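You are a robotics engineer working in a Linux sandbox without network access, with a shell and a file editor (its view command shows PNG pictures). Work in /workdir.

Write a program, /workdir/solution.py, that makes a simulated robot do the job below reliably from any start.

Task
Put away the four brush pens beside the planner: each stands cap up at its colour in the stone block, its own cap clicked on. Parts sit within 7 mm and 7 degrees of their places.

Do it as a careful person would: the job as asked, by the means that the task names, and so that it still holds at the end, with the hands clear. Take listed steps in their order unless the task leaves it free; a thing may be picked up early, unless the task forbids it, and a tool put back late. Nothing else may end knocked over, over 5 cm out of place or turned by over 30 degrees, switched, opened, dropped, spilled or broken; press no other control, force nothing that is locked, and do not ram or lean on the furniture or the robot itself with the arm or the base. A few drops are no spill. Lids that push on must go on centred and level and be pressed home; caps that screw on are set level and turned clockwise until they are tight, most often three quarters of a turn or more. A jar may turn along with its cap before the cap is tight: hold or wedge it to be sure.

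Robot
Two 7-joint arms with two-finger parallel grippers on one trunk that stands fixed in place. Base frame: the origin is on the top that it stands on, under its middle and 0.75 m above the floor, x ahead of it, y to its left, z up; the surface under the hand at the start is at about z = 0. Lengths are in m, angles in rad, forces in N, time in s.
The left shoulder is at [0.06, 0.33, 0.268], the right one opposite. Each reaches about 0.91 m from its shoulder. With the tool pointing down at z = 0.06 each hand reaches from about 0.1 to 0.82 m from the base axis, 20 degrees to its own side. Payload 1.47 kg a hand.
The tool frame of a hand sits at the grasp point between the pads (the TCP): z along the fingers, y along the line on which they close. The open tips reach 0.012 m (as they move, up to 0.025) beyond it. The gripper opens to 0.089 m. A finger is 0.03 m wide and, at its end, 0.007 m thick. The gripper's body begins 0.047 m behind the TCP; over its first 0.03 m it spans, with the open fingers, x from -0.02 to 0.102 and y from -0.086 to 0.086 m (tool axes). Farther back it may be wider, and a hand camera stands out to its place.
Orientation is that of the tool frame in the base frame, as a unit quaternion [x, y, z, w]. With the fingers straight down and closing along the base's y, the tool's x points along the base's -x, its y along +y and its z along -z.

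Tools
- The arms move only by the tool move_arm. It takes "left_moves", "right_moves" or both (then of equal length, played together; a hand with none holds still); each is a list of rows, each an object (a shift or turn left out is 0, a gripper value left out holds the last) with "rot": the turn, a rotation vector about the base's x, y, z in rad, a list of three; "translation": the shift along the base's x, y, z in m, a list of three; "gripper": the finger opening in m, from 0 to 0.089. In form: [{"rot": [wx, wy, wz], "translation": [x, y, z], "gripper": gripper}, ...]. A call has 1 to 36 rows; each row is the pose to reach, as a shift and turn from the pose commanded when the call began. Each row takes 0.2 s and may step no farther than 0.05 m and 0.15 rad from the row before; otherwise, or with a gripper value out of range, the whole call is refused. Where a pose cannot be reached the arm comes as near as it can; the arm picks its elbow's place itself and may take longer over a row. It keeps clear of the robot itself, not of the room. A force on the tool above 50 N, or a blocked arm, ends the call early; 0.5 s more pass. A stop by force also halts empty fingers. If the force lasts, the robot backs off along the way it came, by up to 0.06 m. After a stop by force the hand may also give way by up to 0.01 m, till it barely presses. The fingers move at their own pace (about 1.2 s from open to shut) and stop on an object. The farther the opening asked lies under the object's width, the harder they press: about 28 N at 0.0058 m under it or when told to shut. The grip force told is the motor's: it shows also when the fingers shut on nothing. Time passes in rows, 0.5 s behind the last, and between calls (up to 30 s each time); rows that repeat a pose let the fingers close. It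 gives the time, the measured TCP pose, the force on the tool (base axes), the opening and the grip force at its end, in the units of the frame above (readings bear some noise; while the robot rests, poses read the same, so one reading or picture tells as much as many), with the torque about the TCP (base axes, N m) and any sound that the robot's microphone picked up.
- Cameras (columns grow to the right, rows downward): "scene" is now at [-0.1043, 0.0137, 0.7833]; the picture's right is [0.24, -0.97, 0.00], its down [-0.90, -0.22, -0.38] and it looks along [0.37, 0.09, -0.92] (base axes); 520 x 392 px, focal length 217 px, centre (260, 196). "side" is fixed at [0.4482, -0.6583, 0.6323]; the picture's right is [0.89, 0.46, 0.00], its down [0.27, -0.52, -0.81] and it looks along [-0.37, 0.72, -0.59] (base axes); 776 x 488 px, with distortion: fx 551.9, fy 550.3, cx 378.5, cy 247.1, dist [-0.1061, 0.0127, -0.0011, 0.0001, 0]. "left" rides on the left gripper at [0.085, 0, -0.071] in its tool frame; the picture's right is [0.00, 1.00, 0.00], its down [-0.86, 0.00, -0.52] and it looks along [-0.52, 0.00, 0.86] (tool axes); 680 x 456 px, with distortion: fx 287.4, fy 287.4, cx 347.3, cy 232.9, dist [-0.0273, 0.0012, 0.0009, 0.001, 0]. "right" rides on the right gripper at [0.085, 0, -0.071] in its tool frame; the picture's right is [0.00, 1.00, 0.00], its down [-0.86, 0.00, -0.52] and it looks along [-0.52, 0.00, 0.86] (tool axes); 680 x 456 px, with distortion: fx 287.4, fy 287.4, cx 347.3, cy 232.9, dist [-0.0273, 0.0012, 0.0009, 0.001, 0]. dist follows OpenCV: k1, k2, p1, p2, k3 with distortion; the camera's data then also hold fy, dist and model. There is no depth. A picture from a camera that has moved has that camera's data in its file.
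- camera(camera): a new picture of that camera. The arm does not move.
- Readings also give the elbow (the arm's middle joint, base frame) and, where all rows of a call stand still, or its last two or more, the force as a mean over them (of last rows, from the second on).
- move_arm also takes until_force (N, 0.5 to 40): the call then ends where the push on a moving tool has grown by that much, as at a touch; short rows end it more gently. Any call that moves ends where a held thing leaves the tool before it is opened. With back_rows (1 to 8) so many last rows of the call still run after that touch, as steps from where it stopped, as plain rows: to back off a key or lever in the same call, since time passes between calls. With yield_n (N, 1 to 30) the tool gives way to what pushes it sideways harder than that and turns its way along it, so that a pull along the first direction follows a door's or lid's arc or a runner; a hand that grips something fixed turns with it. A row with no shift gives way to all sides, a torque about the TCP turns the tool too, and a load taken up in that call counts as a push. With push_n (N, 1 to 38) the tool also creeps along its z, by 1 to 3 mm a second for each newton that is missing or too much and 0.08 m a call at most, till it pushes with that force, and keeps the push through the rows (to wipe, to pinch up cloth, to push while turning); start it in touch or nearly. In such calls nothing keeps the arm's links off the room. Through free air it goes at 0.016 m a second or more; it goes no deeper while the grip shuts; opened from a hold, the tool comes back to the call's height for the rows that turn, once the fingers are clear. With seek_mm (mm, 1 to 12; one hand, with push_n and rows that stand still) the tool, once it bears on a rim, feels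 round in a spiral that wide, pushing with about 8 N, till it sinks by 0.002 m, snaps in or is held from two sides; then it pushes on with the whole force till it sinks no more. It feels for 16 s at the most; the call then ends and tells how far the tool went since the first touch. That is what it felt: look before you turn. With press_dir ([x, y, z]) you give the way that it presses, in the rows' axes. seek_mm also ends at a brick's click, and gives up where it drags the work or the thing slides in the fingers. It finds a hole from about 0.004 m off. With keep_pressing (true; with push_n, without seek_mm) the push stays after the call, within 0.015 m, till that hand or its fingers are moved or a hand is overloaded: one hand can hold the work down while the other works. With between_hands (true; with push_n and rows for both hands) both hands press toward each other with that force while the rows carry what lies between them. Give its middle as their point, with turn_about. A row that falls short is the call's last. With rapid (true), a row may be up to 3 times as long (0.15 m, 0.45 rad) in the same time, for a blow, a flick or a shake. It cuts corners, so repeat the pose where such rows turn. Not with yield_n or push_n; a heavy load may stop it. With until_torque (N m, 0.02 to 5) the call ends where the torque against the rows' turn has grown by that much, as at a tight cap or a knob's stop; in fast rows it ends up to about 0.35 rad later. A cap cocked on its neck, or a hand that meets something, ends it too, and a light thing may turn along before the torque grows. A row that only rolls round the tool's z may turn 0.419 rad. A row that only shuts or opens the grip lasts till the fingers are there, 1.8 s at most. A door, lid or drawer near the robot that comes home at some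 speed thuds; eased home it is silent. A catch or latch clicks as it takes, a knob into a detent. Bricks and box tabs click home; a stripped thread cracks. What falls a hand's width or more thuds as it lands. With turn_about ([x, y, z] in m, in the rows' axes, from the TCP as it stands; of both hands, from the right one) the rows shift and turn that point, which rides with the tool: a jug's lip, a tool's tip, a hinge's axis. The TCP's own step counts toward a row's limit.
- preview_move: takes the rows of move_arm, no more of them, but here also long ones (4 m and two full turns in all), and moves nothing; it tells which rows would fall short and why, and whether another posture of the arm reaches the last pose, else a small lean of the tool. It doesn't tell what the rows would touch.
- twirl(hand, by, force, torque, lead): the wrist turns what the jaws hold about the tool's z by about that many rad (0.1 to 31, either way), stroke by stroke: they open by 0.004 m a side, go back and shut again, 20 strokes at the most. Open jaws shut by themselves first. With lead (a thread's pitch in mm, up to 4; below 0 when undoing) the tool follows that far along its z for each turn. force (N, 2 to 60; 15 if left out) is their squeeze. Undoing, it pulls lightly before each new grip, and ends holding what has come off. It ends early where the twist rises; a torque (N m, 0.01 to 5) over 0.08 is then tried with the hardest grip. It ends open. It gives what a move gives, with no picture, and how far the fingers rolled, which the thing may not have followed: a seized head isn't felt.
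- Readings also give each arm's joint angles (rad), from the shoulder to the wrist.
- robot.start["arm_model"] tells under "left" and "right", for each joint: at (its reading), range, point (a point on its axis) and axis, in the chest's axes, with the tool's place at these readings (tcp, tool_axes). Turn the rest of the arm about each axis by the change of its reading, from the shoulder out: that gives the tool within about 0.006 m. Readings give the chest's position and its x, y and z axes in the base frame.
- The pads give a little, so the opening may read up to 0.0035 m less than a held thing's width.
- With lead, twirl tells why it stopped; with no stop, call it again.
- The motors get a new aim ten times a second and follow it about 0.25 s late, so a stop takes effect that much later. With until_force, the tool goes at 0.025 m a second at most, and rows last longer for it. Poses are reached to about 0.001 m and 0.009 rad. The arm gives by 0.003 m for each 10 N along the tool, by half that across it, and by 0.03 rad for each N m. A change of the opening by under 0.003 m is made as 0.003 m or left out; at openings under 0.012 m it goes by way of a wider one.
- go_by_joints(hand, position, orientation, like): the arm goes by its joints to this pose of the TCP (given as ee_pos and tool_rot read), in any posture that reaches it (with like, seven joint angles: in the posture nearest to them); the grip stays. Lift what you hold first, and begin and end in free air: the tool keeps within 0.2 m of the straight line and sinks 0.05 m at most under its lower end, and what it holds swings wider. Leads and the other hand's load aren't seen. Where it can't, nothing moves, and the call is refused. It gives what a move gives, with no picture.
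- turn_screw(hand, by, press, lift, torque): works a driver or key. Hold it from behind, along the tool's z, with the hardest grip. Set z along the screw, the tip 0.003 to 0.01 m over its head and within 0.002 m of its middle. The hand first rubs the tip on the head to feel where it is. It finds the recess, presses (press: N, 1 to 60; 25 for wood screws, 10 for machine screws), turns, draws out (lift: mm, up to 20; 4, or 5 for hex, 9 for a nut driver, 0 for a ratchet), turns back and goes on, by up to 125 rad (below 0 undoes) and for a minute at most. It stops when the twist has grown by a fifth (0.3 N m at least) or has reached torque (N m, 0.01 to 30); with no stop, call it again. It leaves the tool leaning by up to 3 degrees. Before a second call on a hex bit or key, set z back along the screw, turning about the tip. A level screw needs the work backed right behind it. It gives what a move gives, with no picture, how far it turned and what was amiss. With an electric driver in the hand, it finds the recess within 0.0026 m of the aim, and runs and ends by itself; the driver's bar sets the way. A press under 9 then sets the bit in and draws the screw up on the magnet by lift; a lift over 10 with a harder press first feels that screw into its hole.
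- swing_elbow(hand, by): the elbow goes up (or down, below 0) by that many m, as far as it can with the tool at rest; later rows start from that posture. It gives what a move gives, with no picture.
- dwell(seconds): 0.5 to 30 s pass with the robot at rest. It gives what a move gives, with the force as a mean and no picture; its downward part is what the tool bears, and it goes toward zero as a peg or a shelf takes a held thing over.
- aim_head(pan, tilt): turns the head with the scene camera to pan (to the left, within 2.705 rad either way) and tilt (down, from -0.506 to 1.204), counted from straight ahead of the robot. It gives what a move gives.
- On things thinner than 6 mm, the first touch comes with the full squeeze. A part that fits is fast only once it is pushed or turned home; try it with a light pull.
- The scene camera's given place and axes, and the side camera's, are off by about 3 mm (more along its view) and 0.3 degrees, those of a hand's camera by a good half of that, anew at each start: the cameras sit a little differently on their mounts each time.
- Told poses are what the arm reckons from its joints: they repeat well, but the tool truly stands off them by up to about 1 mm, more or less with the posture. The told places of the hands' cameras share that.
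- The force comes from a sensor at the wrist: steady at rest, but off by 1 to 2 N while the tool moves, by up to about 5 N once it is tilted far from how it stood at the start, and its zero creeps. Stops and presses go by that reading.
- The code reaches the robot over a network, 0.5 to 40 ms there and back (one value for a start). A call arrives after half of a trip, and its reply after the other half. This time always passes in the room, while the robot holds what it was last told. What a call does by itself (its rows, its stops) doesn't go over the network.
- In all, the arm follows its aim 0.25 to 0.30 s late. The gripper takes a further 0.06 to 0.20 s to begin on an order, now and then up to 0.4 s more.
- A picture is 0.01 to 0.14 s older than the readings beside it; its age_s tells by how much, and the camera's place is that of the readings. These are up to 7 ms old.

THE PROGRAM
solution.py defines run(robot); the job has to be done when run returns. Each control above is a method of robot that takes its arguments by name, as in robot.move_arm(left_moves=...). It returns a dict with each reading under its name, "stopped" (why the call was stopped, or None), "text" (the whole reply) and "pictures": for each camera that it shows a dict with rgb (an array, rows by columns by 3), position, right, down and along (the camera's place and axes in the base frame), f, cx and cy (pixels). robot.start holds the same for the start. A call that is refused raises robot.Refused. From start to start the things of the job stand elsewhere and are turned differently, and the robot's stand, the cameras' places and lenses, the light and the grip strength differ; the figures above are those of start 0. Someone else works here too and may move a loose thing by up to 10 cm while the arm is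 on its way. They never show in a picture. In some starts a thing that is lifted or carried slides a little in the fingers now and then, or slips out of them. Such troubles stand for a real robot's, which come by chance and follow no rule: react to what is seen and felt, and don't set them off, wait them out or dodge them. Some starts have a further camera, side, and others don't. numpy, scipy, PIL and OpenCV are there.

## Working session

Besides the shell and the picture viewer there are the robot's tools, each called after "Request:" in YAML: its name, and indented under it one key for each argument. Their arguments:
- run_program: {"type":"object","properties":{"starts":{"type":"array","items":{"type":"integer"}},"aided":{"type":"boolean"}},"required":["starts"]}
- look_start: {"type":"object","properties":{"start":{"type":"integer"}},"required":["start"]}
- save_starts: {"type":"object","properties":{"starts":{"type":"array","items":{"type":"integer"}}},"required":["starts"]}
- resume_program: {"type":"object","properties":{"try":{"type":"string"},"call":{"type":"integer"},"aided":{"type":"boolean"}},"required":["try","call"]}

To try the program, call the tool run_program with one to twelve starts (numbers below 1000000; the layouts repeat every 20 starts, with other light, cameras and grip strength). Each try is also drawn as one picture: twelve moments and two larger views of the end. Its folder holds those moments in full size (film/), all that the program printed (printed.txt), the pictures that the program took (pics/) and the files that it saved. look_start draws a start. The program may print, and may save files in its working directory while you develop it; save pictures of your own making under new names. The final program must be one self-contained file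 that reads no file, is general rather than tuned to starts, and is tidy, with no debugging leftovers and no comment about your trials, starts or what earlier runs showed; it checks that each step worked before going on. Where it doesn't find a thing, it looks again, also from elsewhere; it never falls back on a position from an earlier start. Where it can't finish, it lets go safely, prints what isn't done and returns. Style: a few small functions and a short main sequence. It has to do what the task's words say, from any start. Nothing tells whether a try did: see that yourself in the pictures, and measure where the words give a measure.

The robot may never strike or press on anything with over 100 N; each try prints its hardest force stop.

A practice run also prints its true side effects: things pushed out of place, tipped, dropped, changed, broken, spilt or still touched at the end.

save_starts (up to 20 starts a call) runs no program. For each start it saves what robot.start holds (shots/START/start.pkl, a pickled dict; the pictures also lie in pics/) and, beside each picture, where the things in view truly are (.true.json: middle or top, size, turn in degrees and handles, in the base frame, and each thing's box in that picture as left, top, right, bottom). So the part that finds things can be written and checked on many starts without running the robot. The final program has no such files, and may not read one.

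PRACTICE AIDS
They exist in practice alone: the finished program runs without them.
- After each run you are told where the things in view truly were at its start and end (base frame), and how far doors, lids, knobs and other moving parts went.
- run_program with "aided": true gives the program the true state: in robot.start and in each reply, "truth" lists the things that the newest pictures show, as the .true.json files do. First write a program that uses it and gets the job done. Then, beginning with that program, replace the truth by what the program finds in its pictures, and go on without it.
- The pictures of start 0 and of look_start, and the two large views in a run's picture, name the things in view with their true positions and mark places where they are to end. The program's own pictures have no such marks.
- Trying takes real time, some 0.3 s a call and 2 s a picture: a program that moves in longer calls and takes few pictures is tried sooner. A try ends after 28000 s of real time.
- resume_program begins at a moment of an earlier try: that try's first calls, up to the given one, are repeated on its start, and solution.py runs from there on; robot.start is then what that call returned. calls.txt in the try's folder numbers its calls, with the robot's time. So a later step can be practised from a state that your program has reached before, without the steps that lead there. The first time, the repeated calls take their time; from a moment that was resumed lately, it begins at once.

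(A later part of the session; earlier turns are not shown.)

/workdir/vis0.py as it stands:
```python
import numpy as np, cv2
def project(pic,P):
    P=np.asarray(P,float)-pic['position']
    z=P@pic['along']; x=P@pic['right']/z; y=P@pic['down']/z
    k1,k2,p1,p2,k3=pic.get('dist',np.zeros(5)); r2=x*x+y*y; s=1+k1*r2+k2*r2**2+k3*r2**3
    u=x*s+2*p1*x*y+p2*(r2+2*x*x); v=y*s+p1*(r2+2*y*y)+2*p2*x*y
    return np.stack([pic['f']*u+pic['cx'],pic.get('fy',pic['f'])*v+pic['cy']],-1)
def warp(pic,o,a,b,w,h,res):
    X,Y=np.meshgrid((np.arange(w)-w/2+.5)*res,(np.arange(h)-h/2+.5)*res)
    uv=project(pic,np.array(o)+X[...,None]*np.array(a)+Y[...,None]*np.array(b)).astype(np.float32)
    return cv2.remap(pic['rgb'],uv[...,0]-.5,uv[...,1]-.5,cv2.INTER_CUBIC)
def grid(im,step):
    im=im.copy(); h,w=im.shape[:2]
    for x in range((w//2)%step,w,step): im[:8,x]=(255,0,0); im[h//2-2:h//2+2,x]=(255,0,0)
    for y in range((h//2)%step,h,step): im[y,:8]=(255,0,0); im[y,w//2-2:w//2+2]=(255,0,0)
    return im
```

View /workdir/v/a.png

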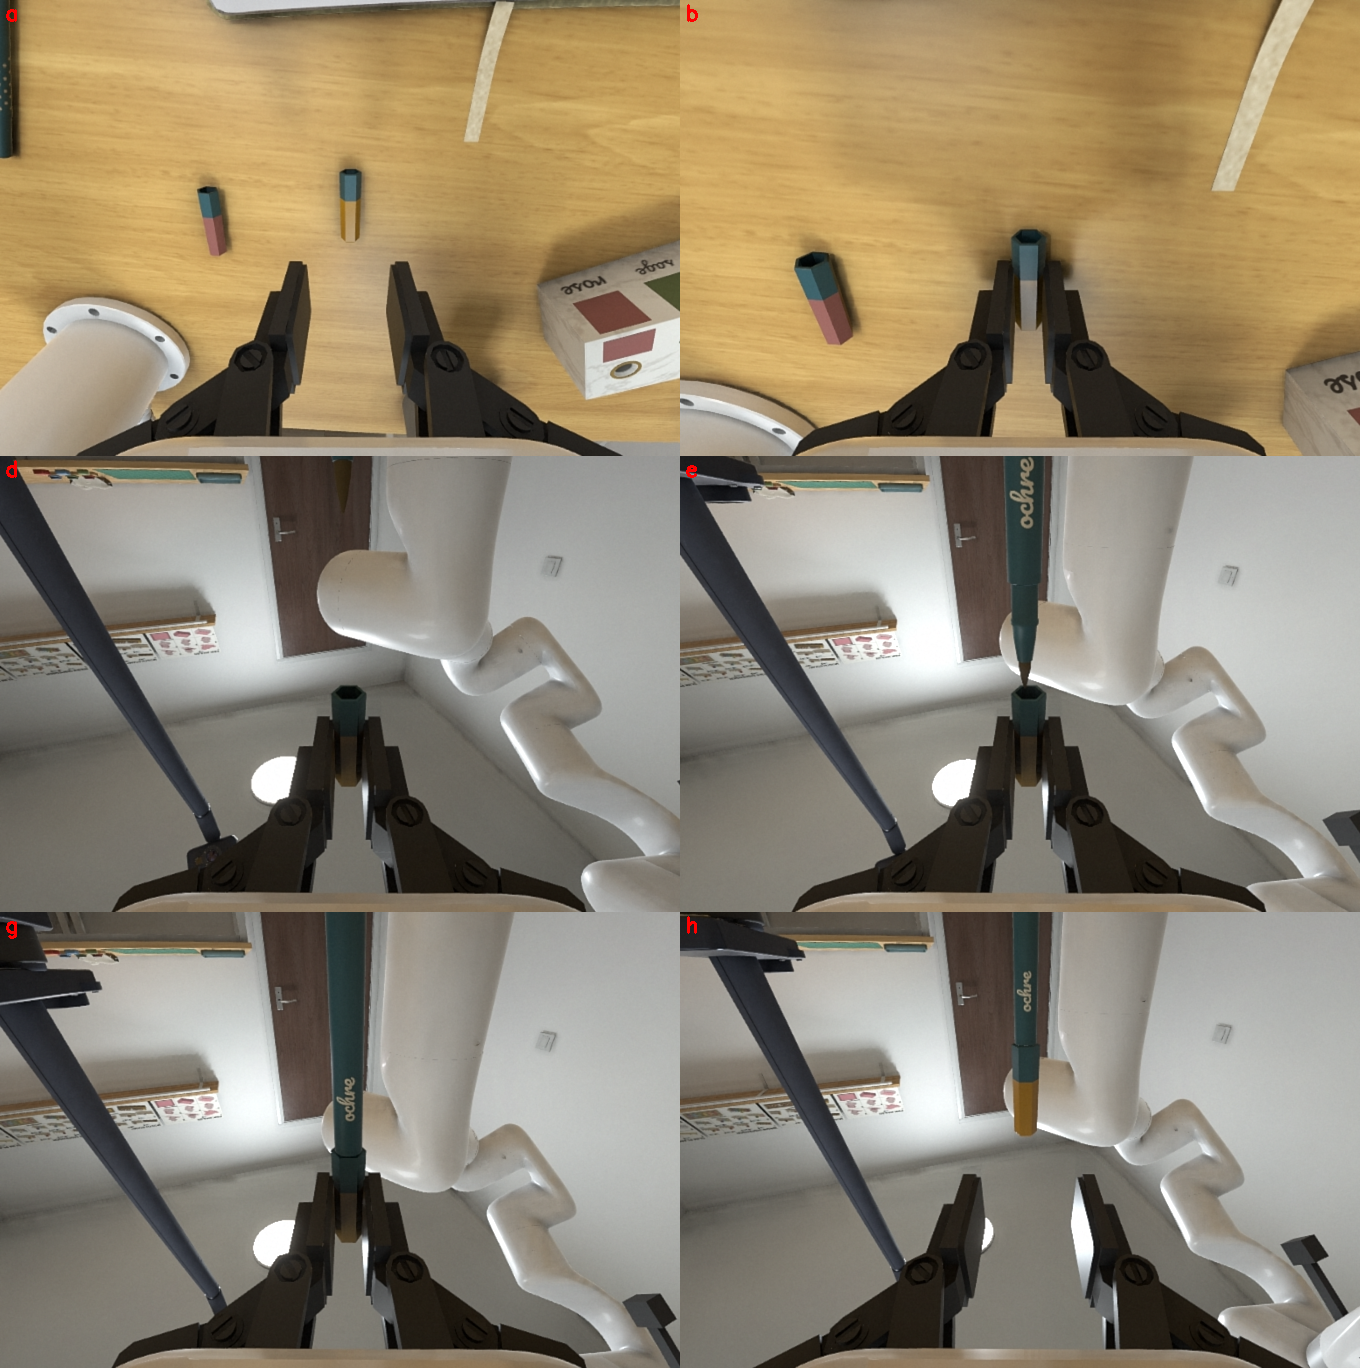

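```bash
cd /workdir; mkdir -p src
cat > src/a_head.py <<'EOF'
"""Stand the four brush pens in the stone block, each at its colour, and click their caps on."""
import itertools
from dataclasses import dataclass

import cv2
import numpy as np
from scipy import ndimage
from scipy.optimize import least_squares, linear_sum_assignment
from scipy.spatial.transform import Rotation

UP = np.array([0.0, 0.0, 1.0])

# The things, in m.
BLOCK_TOP = 0.056
HOLE_FLOOR = 0.012
HOLE_ROW = 0.045 * (np.arange(4) - 1.5)
PEN_LENGTH, PEN_RADIUS = 0.179, 0.005
CAP_LENGTH, CAP_RADIUS = 0.048, 0.006
CAPPED_TOP = 0.201

# The hand, in its tool frame.
CAMERA = np.array([0.085, 0.0, -0.071])
GAZE = np.array([-0.52, 0.0, 0.854])
FINGER_REACH = 0.025
NARROW, WIDE = 0.028, 0.089


class Trouble(Exception):
    """A step did not work out and has to be tried again."""


def unit(v):
    return v / np.linalg.norm(v, axis=-1, keepdims=True)


def heading(angle):
    return np.array([np.cos(angle), np.sin(angle), 0.0])


def frame(x, z):
    """Axes (as columns) with x as given and z as near to the given one as may be."""
    x = unit(np.asarray(x, float))
    y = unit(np.cross(z, x))
    return np.column_stack([x, y, np.cross(x, y)])


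def pitched(rot, angle):
    """The tool axes turned about the closing line, fingers toward the camera's side."""
    return rot @ Rotation.from_rotvec([0.0, angle, 0.0]).as_matrix()


EOF
cat > src/b_arm.py <<'EOF'
# ---------------------------------------------------------------- the arms

HAND_BALLS = np.array([  # x, y, z in the tool frame, and radius
    [0, 0.016, 0.012, 0.011], [0, -0.016, 0.012, 0.011], [0, 0.022, -0.012, 0.014], [0, -0.022, -0.012, 0.014],
    [0, 0.038, -0.04, 0.02], [0, -0.038, -0.04, 0.02], [0, 0.028, -0.075, 0.035], [0, -0.028, -0.075, 0.035],
    [0, 0, -0.12, 0.05], [0, 0, -0.17, 0.045], [0, 0, -0.235, 0.05], [0.087, 0, -0.075, 0.028]])
ARM_RADII = np.array([0.07, 0.08, 0.065, 0.055, 0.055, 0.045])


class Hand:
    """One arm: its readings, its moves and a kinematic model to choose postures with."""

    def __init__(self, robot, name):
        self.robot, self.name = robot, name
        model, chest = robot.start["arm_model"][name], np.array(robot.start["chest position"])
        self.zero = np.array(model["at"])
        self.low, self.high = np.array(model["range"]).T
        self.pivots, self.axes = np.array(model["point"]) + chest, unit(np.array(model["axis"]))
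        self.tcp = np.array(model["tcp"]) + chest
        self.tool = Rotation.from_matrix(np.transpose(model["tool_axes"])).as_matrix()
        self.base = self.pivots[0] * [1, 1, 0]
        self.read(robot.start)

    def read(self, reply):
        self.pos = np.array(reply[self.name + "_ee_pos"])
        self.rot = Rotation.from_quat(reply[self.name + "_tool_rot"]).as_matrix()
        self.joints = np.array(reply[self.name + "_joint angles"])
        self.width = reply[self.name + "_width"]
        return reply

    def picture(self):
        return self.read(self.robot.camera(camera=self.name))["pictures"][self.name]

    def move(self, pos=None, rot=None, grip=None, step=0.04, **options):
        """Go along a straight line; returns the reply of the last call made."""
        shift = np.zeros(3) if pos is None else pos - self.pos
        turn = np.zeros(3) if rot is None else Rotation.from_matrix(rot @ self.rot.T).as_rotvec()
        count = max(1, int(np.ceil(max(np.linalg.norm(shift) / step, np.linalg.norm(turn) / 0.13))))
        for first in range(0, count, 36):
            rows = [{"translation": (shift * i / count).tolist(), "rot": (turn * i / count).tolist()}
                    for i in range(1, min(36, count - first) + 1)]
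            if grip is not None:
                rows[0]["gripper"] = grip
            reply = self.read(self.robot.move_arm(**{self.name + "_moves": rows}, **options))
            if reply["stopped"]:
                break
        return reply

    def go(self, pos, rot=None, grip=None):
        """A straight move through free air that has to arrive."""
        reply = self.move(pos, rot, grip)
        if reply["stopped"] or np.linalg.norm(self.pos - pos) > 0.008:
            raise Trouble(f"the {self.name} hand fell short: {reply['stopped']}")

    def forward(self, joints):
        """Tool place, tool axes, pivots and joint axes for each row of joint angles."""
        rot, shift = np.tile(np.eye(3), (len(joints), 1, 1)), np.zeros((len(joints), 3))
        pivots, axes = [], []
        for pivot, axis, angle in zip(self.pivots, self.axes, (joints - self.zero).T):
            pivots.append(rot @ pivot + shift)
            axes.append(rot @ axis)
            rot = Rotation.from_rotvec(axes[-1] * angle[:, None]).as_matrix() @ rot
            shift = pivots[-1] - rot @ pivot
        return rot @ self.tcp + shift, rot @ self.tool, np.stack(pivots, 1), np.stack(axes, 1)

    def inverse(self, pos, rot, joints, rounds):
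        """Damped least squares from each row of joint angles; also tells which rows arrived."""
        for _ in range(rounds):
            at, turned, pivots, axes = self.forward(joints)
            error = np.hstack([pos - at, 0.3 * Rotation.from_matrix(rot @ turned.transpose(0, 2, 1)).as_rotvec()])
            jac = np.concatenate([np.cross(axes, at[:, None] - pivots), 0.3 * axes], 2)
            step = (jac @ np.linalg.solve(jac.transpose(0, 2, 1) @ jac + 4e-4 * np.eye(6), error[..., None]))[..., 0]
            step /= np.maximum(1, np.abs(step).max(1, keepdims=True) / 0.4)
            joints = np.clip(joints + step, self.low, self.high)
        return joints, np.linalg.norm(error, axis=1) < 0.002

    def balls(self, joints, extra=()):
        """Centres and radii of balls that cover the hand, the arm and whatever extra rides on the tool."""
        at, rot, pivots, _ = self.forward(joints)
        tool = np.vstack([HAND_BALLS, *extra])
        shoulder, elbow, wrist, flange = pivots[:, 1], pivots[:, 3], pivots[:, 4], pivots[:, 6]
        arm = np.stack([0.3 * shoulder + 0.7 * elbow, elbow, (2 * elbow + wrist) / 3, (elbow + 2 * wrist) / 3,
                        wrist, (wrist + flange) / 2], 1)
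        hand = at[:, None] + tool[:, :3] @ rot.transpose(0, 2, 1)
        return np.concatenate([hand, arm], 1), np.concatenate([tool[:, 3], ARM_RADII])


EOF
cat > t.py <<'EOF'
exec(open('src/a_head.py').read()+open('src/b_arm.py').read())
from vis0 import *
import pickle
class R: pass
ims=[]
for s,run,key,q in [(1,'004_start1','s1',[0.707,0.857,0.093,1.546,1.178,1.822,-2.44])]:
    r=R(); r.start=pickle.load(open(f'shots/{s}/start.pkl','rb')); H=Hand(r,'left')
    pic=pickle.load(open(f'runs/{run}/pics.pkl','rb'))[key]
    c,rad=H.balls(np.array([q])); im=cv2.resize(pic['rgb'],None,fx=2,fy=2,interpolation=cv2.INTER_CUBIC)
    for p,a in zip(c[0],rad):
        u=project(pic,p)*2; cv2.circle(im,(int(u[0]),int(u[1])),int(2*a*pic['f']/((p-pic['position'])@pic['along'])),(255,0,0),1)
    cv2.imwrite('v/a.png',im[:,100:1300,::-1])
EOF
python3 t.py
```

```text
(no output)
```

View /workdir/v/a.png

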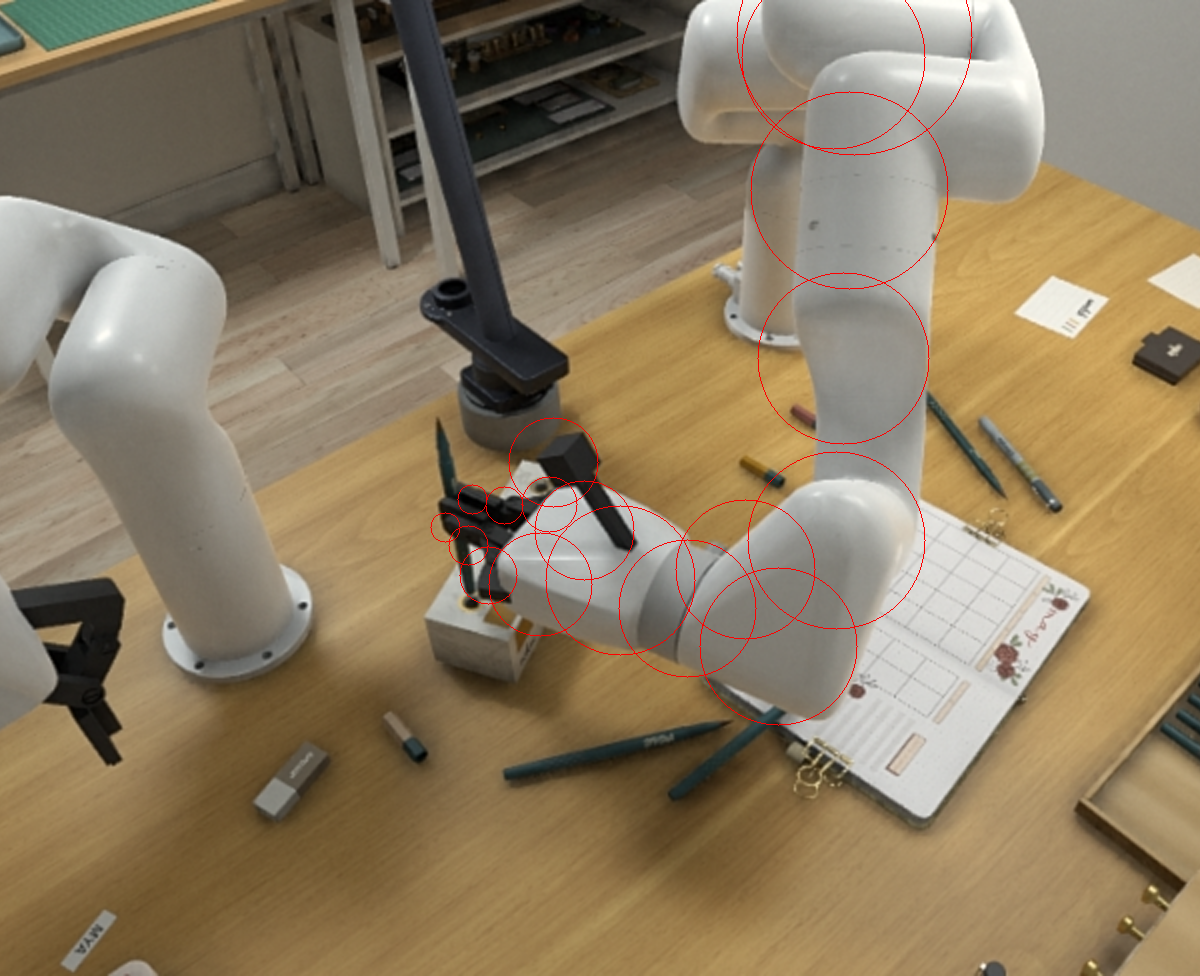

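```bash
cd /workdir; cat > t.py <<'EOF'
from vis0 import *
import pickle,json
for s in range(20):
    st=pickle.load(open(f'shots/{s}/start.pkl','rb'))
    out=[]
    for c in ['left','right']:
        pic=st['pictures'][c]; T={t['name']:t for t in json.load(open(f'shots/{s}/pics/000_{c}.true.json'))['things']}
        im=pic['rgb'].astype(float)
        def med(P,r):
            u=project(pic,P).round().astype(int)
            if not(r<u[0]<im.shape[1]-r and r<u[1]<260): return None
            return np.median(im[u[1]-r:u[1]+r+1,u[0]-r:u[0]+r+1].reshape(-1,3),0)
        pg=T.get('left calendar page',T.get('right calendar page'))
        w=med(pg['centre'],8) if pg else None
        t=(np.minimum(im[...,1],im[...,2])-im[...,0])/(im.max(2)+15)
        m=cv2.erode((t>0.15).astype(np.uint8),np.ones((3,3)))>0
        out.append(f"{c} {im.shape[:2]} f{pic['f']:.0f} white {w} teal {np.median(im[m],0) if m.any() else None}")
    print(s,*out,sep=' | ')
EOF
python3 t.py
```

```text
0 | left (456, 680) f287 white [202. 209. 219.] teal [44. 71. 79.] | right (456, 680) f287 white [222. 218. 220.] teal [52. 74. 79.]
1 | left (456, 680) f287 white [218. 220. 222.] teal [49. 76. 80.] | right (456, 680) f287 white [207. 213. 220.] teal [43. 65. 71.]
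2 | left (456, 680) f287 white None teal [49.  73.5 78. ] | right (456, 680) f287 white None teal [47. 70. 75.]
3 | left (456, 680) f287 white [195. 196. 199.] teal [41. 64. 68.] | right (456, 680) f287 white [230. 228. 231.] teal [50. 70. 73.]
4 | left (456, 680) f287 white [234. 228. 229.] teal [46. 68. 71.] | right (456, 680) f287 white None teal [52. 71. 74.]
5 | left (456, 680) f287 white [174. 175. 178.] teal [39. 61. 64.] | right (456, 680) f287 white [221. 210. 211.] teal [54. 74. 75.]
6 | left (456, 680) f287 white [247. 255. 255.] teal [58. 90. 97.] | right (456, 680) f287 white None teal [51. 74. 78.]
7 | left (456, 680) f287 white [225. 223. 227.] teal [52. 78. 82.] | right (456, 680) f287 white [228. 230. 239.] teal [50. 71. 77.]
8 | left (456, 680) f287 white [226. 228. 238.] teal [56. 85. 94.] | right (456, 680) f287 white [232. 228. 233.] teal [51. 72. 77.]
9 | left (456, 680) f287 white [188. 198. 194.] teal [41. 65. 66.] | right (456, 680) f287 white [223. 233. 238.] teal [48. 74. 79.]
10 | left (456, 680) f287 white [231. 233. 244.] teal [56. 84. 91.] | right (456, 680) f287 white [221. 219. 230.] teal [51. 73. 80.]
11 | left (456, 680) f287 white [249. 255. 255.] teal [62. 94. 98.] | right (456, 680) f287 white [246. 255. 255.] teal [54. 83. 89.]
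12 | left (456, 680) f287 white None teal [40. 64. 68.] | right (456, 680) f287 white None teal [52. 78. 81.]
13 | left (456, 680) f287 white [251. 250. 249.] teal [60. 88. 89.] | right (456, 680) f287 white [223. 221. 218.] teal [50. 73. 74.]
14 | left (456, 680) f287 white [162. 157. 156.] teal [37. 54. 55.] | right (456, 680) f287 white None teal [46. 64. 66.]
15 | left (456, 680) f287 white [250. 255. 255.] teal [63. 94. 98.] | right (456, 680) f287 white [255. 255. 255.] teal [ 76. 107. 105.]
16 | left (456, 680) f287 white [237. 231. 231.] teal [61. 85. 87.] | right (456, 680) f287 white [255. 255. 255.] teal [59. 83. 86.]
17 | left (456, 680) f287 white [236. 246. 246.] teal [55. 86. 89.] | right (456, 680) f287 white None teal [60.  84.5 85. ]
18 | left (456, 680) f287 white None teal [40. 60. 64.] | right (456, 680) f287 white None teal [28. 42. 43.]
19 | left (456, 680) f287 white [219. 233. 237.] teal [51. 80. 85.] | right (456, 680) f287 white None teal [54. 76. 79.]
```

```bash
cd /workdir; cat > src/c_see.py <<'EOF'
# ---------------------------------------------------------------- seeing

COLOURS = {"ochre": (160, 115, 35), "sand": (205, 175, 150), "sage": (100, 115, 80), "rose": (150, 100, 105)}
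PEN_OUTLINE = np.array([[-0.001, 0.001, 0.03, 0.139, 0.141, 0.153, 0.165, 0.167],  # teal width along a pen
                        [0.0, 0.0086, 0.01, 0.01, 0.0082, 0.008, 0.0045, 0.0]])
CAP_COLLAR = 0.0175  # the teal part at the mouth
SWATCH_OFFSET, SWATCH_HALF = 0.0268, np.array([0.0146, 0.011])


@dataclass
class Rod:
    """A pen or a cap; its axis runs from the butt to the tip, or from the closed end to the mouth."""
    kind: str
    middle: np.ndarray
    axis: np.ndarray
    colour: str = None


@dataclass
class Block:
    middle: np.ndarray  # of the row of holes, on the top
    row: np.ndarray
    holes: dict


def sample(pic, points):
    """The picture's colours at a grid of points in space; black where they are out of view."""
    rel = points - pic["position"]
    depth = np.maximum(rel @ pic["along"], 1e-3)
    x, y = rel @ pic["right"] / depth, rel @ pic["down"] / depth
    k1, k2, p1, p2, k3 = pic.get("dist", np.zeros(5))
    r2 = np.minimum(x * x + y * y, 4.0)
    radial = 1 + r2 * (k1 + r2 * (k2 + r2 * k3))
    u = pic["f"] * (x * radial + 2 * p1 * x * y + p2 * (r2 + 2 * x * x)) + pic["cx"] - 0.5
    v = pic.get("fy", pic["f"]) * (y * radial + p1 * (r2 + 2 * y * y) + 2 * p2 * x * y) + pic["cy"] - 0.5
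    return cv2.remap(pic["rgb"].astype(np.float32), u.astype(np.float32), v.astype(np.float32), cv2.INTER_LINEAR)


def grid(origin, first, along_first, second, along_second):
    """Points of a plane, indexed by the steps along its first and its second direction."""
    return origin + along_first[:, None, None] * first + along_second[None, :, None] * second


def top_view(pic, centre, half, pitch):
    steps = np.arange(-half, half, pitch)
    points = grid(centre, heading(0), steps, heading(np.pi / 2), steps)
    return sample(pic, points), points


def teal(rgb):
    """From 0 to 1: how surely a colour is that of the barrels."""
    excess = (np.minimum(rgb[..., 1], rgb[..., 2]) - rgb[..., 0]) / (rgb.max(-1) + 15)
    return np.clip((excess - 0.07) / 0.09, 0, 1)


def chroma(rgb):
    logs = np.log(np.asarray(rgb, float) + 8)
    return logs - logs.mean(-1, keepdims=True)


def colour_costs(rgb):
    return np.linalg.norm(chroma(rgb) - chroma(list(COLOURS.values())), axis=1)


def centre_line(pic, middle, axis, side, half, reach=0.008):
    """Shift and turn a line, within the plane of axis and side, onto the middle of the teal band near it."""
    along, across = np.arange(-half, half, 0.001), np.arange(-reach, reach + 1e-6, 0.0004)
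    for _ in range(3):
        band = teal(sample(pic, grid(middle, axis, along, side, across)))
        full = band.sum(1) * 0.0004 > 0.004
        if full.sum() < 0.5 * len(along):
            return None
        offsets, stations = band[full] @ across / band[full].sum(1), along[full]
        weights = np.ones(len(stations))
        for _ in range(4):
            slope, offset = np.polyfit(stations, offsets, 1, w=weights)
            weights = 1 / np.hypot(1, (offsets - slope * stations - offset) / 0.0003)
        middle, axis, side = middle + offset * side, unit(axis + slope * side), unit(side - slope * axis)
    return middle, axis


def widths(pic, origin, axis, along, reach=0.007):
    """How wide the teal is at these steps along a line."""
    side = unit(np.cross(axis, origin - pic["position"]))
    return teal(sample(pic, grid(origin, axis, along, side, np.arange(-reach, reach, 0.0004)))).sum(1) * 0.0004


def match_pen(pic, middle, axis, scales):
    """Slide a pen's outline along a line, either way round; gives the misfit and the best pen."""
    along = np.arange(-0.16, 0.16, 0.001)
    best = np.inf, None
    for way, scale in itertools.product((axis, -axis), scales):
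        seen = widths(pic, middle, way, along)
        outline = np.interp(np.arange(-0.012, 0.178, 0.001 / scale), *PEN_OUTLINE)
        runs = np.lib.stride_tricks.sliding_window_view(seen, len(outline))
        gain = np.clip(np.median(runs, axis=1, keepdims=True) / 0.01, 0.6, 1.2)
        misfit = np.abs(runs / gain - outline).mean(1)
        if misfit.min() < best[0]:
            offset = along[misfit.argmin()] + (0.012 + PEN_LENGTH / 2) * scale
            best = misfit.min(), Rod("pen", middle + offset * way, way)
    return best


def pen_at(pic, middle, axis):
    """The uncapped pen that lies free along this line, if there is one."""
    line = centre_line(pic, middle, axis, np.cross(UP, axis), 0.06)
    if line is None:
        return None
    misfit, pen = match_pen(pic, *line, scales=(0.98, 1.02, 1.06, 1.1, 1.14))
    flanks = teal(sample(pic, grid(pen.middle, pen.axis, np.linspace(-0.07, 0.05, 40),
                                   np.cross(UP, pen.axis), np.array([-0.013, 0.013]))))
    return pen if misfit < 0.0016 and flanks.mean(0).max() < 0.45 else None


def cap_at(pic, collar):
    """The cap whose teal collar is here, if a body of one of the four colours joins it."""
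    across = np.arange(-0.012, 0.0121, 0.0005)
    core, left, right = np.abs(across) < 0.0045, across < -0.009, across > 0.009

    def view(angle, along):
        return sample(pic, grid(collar, -heading(angle), along, heading(angle + np.pi / 2), across))

    def stands_out(angle):
        logs = np.log(view(angle, np.arange(0.013, 0.0505, 0.0015)) + 8)
        body = logs[:14, core].mean(1)
        around = [logs[:14, left].mean(1), logs[:14, right].mean(1), logs[-3:, core].mean((0, 1))]
        contrast = [np.median(np.linalg.norm(body - other, axis=1)) for other in around]
        return min(contrast) + 0.2 * np.mean(contrast) - 2 * np.linalg.norm(body.std(0))

    def sharpness(angle):
        logs = np.log(view(angle, np.arange(-0.004, 0.034, 0.001)) + 8)
        return sum(np.square(np.diff(part.mean(0), axis=0)).sum() for part in (logs[:9], logs[16:]))

    rough = max(np.radians(np.arange(0, 360, 5)), key=stands_out)
    if stands_out(rough) < 0.05:
        return None
    angle = max(rough + np.radians(np.arange(-10, 10.1, 0.5)), key=sharpness)
    body = view(angle, np.arange(0.013, 0.034, 0.001))[:, core].reshape(-1, 3)
    costs = colour_costs(np.median(body, axis=0))
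    if costs.min() > 0.35 or teal(body).mean() > 0.2:
        return None
    middle = collar - (CAP_LENGTH - CAP_COLLAR) / 2 * heading(angle)
    return Rod("cap", middle, heading(angle), list(COLOURS)[costs.argmin()])


def longest_line(points):
    """The middle and direction of the narrow band that holds the most of these points."""
    def crowd(angle):
        counts, edges = np.histogram((points - points.mean(0)) @ heading(angle), 200, (-0.2, 0.2))
        counts = np.convolve(counts, np.ones(5), "same")
        return counts.max(), angle, edges[counts.argmax()] + 0.001

    _, angle, offset = max(crowd(angle) for angle in np.radians(np.arange(180)))
    near = np.abs((points - points.mean(0)) @ heading(angle) - offset) < 0.007
    return np.median(points[near], axis=0), heading(angle + np.pi / 2), near


def find_rods(pic, centre, half, pitch=0.001):
    """The loose pens and caps around centre, taken to lie at its height."""
    rgb, points = top_view(pic, centre, half, pitch)
    mask = ndimage.binary_closing(ndimage.gaussian_filter(teal(rgb), 0.0008 / pitch) > 0.5, iterations=2)
    labels, _ = ndimage.label(mask)
    rods = []
    for label, box in enumerate(ndimage.find_objects(labels), 1):
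        blob = points[box][labels[box] == label]
        while 500e-6 < len(blob) * pitch ** 2 < 6000e-6:
            middle, axis, near = longest_line(blob)
            rods.append(pen_at(pic, middle, axis))
            blob = blob[~near]
        if 80e-6 < len(blob) * pitch ** 2 <= 500e-6 and np.linalg.norm(blob.std(0)) < 0.011:
            rods.append(cap_at(pic, blob.mean(0)))
    return [rod for rod in rods if rod is not None]


def block_template(angle, pitch):
    steps = np.arange(-0.11, 0.11 + 1e-6, pitch)
    points = grid(np.zeros(3), heading(0), steps, heading(np.pi / 2), steps)
    along, across = points @ heading(angle), points @ heading(angle - np.pi / 2)
    local = np.abs(along[..., None] - HOLE_ROW).min(-1)
    shade = np.where((np.abs(along) < 0.093) & (np.abs(across - 0.007) < 0.0355), 1.0, 0.5)
    shade[(local < SWATCH_HALF[0]) & (np.abs(across - SWATCH_OFFSET) < SWATCH_HALF[1])] = 0.4
    shade[np.hypot(local, across) < 0.008] = 0.3
    return shade.astype(np.float32), ((np.abs(along) < 0.097) & (np.abs(across - 0.007) < 0.038)).astype(np.float32)


def fit_swatches(pic, middle, angle):
    """Move the block's pose onto the edges of its swatches; also tells what share of them agrees."""
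    steps = np.linspace(-0.8, 0.8, 9)
    sides = [((sign, t), (sign, 0)) for sign in (-1, 1) for t in steps]
    sides += [(spot[::-1], normal[::-1]) for spot, normal in sides]
    spots = np.array([[x, SWATCH_OFFSET] + SWATCH_HALF * spot for x in HOLE_ROW for spot, _ in sides])
    normals = np.array([normal for _ in HOLE_ROW for _, normal in sides])
    for reach in (0.005, 0.003, 0.002):
        axes = np.array([heading(angle), heading(angle - np.pi / 2)])
        arms, outward, steps = spots @ axes, normals @ axes, np.arange(-reach, reach, 0.0002)
        white = sample(pic, (middle + arms)[:, None] + steps[:, None] * outward[:, None]).min(-1)
        rise = ndimage.gaussian_filter1d(white, 3, order=1)
        offsets = steps[rise.argmax(1)]
        rates = np.column_stack([outward[:, :2], np.cross(arms, outward)[:, 2], np.ones(len(spots))])
        fit = least_squares(lambda v: rates @ v - offsets, np.zeros(4), loss="cauchy", f_scale=0.0004,
                            x_scale=[1, 1, 20, 1], gtol=1e-14)
        middle, angle = middle + [*fit.x[:2], 0], angle + fit.x[2]
    return middle, angle, np.mean((np.abs(fit.fun) < 0.0007) & (rise.max(1) > 0.8))


def find_block(pic, centre, half):
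    pitch = 0.002
    rgb, points = top_view(pic, np.array([*centre[:2], BLOCK_TOP]), half + 0.11, pitch)
    white = ndimage.gaussian_filter(rgb.min(-1), 0.7)
    found = []
    for angle in np.radians(np.arange(0, 360, 4)):
        template, mask = block_template(angle, pitch)
        scores = np.nan_to_num(cv2.matchTemplate(white, template, cv2.TM_CCOEFF_NORMED, mask=mask), posinf=0, neginf=0)
        scores[scores > 1] = 0
        peak = np.unravel_index(scores.argmax(), scores.shape)
        found.append((scores.max(), angle, points[tuple(np.array(peak) + len(template) // 2)]))
    fits = [fit_swatches(pic, middle, angle) for _, angle, middle in sorted(found, key=lambda f: -f[0])[:4]]
    middle, angle, agreeing = max(fits, key=lambda fit: fit[2])
    if agreeing < 0.45:
        return None
    row, side = heading(angle), heading(angle - np.pi / 2)
    holes, costs = middle + HOLE_ROW[:, None] * row, []
    for hole in holes:
        patch = sample(pic, grid(hole + SWATCH_OFFSET * side, row, np.linspace(-0.012, 0.012, 13),
                                 side, np.linspace(-0.008, 0.008, 9))).reshape(-1, 3)
        costs.append(colour_costs(np.median(patch[np.argsort(teal(patch), kind="stable")[:40]], axis=0)))
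    order = linear_sum_assignment(costs)[1]
    return Block(middle, row, {list(COLOURS)[k]: hole for k, hole in zip(order, holes)})


EOF
cat > t.py <<'EOF'
exec(open('src/a_head.py').read()+open('src/c_see.py').read())
import pickle,time
np.set_printoptions(precision=4,suppress=True,linewidth=200)
def show(r): return f"{r.kind} {r.colour} {r.middle} {np.degrees(np.arctan2(r.axis[1],r.axis[0])):.1f}"
for run,keys in [('003_start0','abcdef'),('004_start1','acg'),('005_start1','a')]:
    P=pickle.load(open(f'runs/{run}/pics.pkl','rb'))
    for k in keys:
        t=time.time(); rs=find_rods(P[k],np.array([.3,0,.0055]),.5); t1=time.time(); b=find_block(P[k],np.array([.2,-.1,0]),.2)
        print(run,k,'%.1f %.1f'%(t1-t,time.time()-t1), b and (b.middle,np.degrees(np.arctan2(b.row[1],b.row[0])),list(b.holes)))
        for r in rs: print('    ',show(r))
EOF
python3 t.py
```

```text
003_start0 a 1.0 1.5 None
     pen None [0.2385 0.3239 0.0055] -3.2
     cap ochre [0.1574 0.1953 0.0055] 0.5
     cap rose [0.1664 0.2698 0.0055] -5.0
     pen None [0.2766 0.3585 0.0055] -24.0
     cap sage [0.3449 0.1466 0.0055] -127.0
003_start0 b 0.5 1.2 None
     pen None [0.2787 0.3589 0.0055] -23.9
     cap sage [0.349  0.1362 0.0055] -133.0
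     cap sage [0.3646 0.3608 0.0055] -15.0
003_start0 c 0.4 1.2 None
     cap ochre [0.1592 0.1953 0.0055] 0.5
     cap rose [0.1682 0.2688 0.0055] -5.0
003_start0 d 0.4 1.1 (array([ 0.1404, -0.0863,  0.056 ]), np.float64(109.61869322228014), ['ochre', 'sand', 'sage', 'rose'])
     cap sand [ 0.2066 -0.2305  0.0055] -0.5
     pen None [ 0.2923 -0.1262  0.0055] 58.3
     cap sage [0.3536 0.1694 0.0055] -129.0
003_start0 e 0.3 1.1 None
     cap sand [0.4442 0.0868 0.0055] 46.5
003_start0 f 0.6 1.3 None
     cap sage [0.3418 0.1657 0.0055] -126.5
     cap sand [0.6071 0.1971 0.0055] 65.0
     cap sage [0.6145 0.2423 0.0055] 45.0
     cap sage [0.6634 0.3276 0.0055] 20.0
004_start1 a 0.4 1.2 None
     cap ochre [0.2256 0.1288 0.0055] 5.0
     pen None [0.3257 0.3084 0.0055] -23.8
004_start1 c 0.4 1.1 (array([ 0.1571, -0.0896,  0.056 ]), np.float64(119.56851336842873), ['ochre', 'sage', 'rose', 'sand'])
     cap sand [0.2045 0.2176 0.0055] 5.0
     cap sand [0.2249 0.1278 0.0055] 5.0
     pen None [0.3259 0.3077 0.0055] -23.8
     cap sage [0.359  0.0818 0.0055] -131.5
004_start1 g 0.2 1.1 None
005_start1 a 0.3 1.1 None
     cap rose [0.2051 0.218  0.0055] 0.0
     cap sand [0.2251 0.1281 0.0055] 5.0
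```

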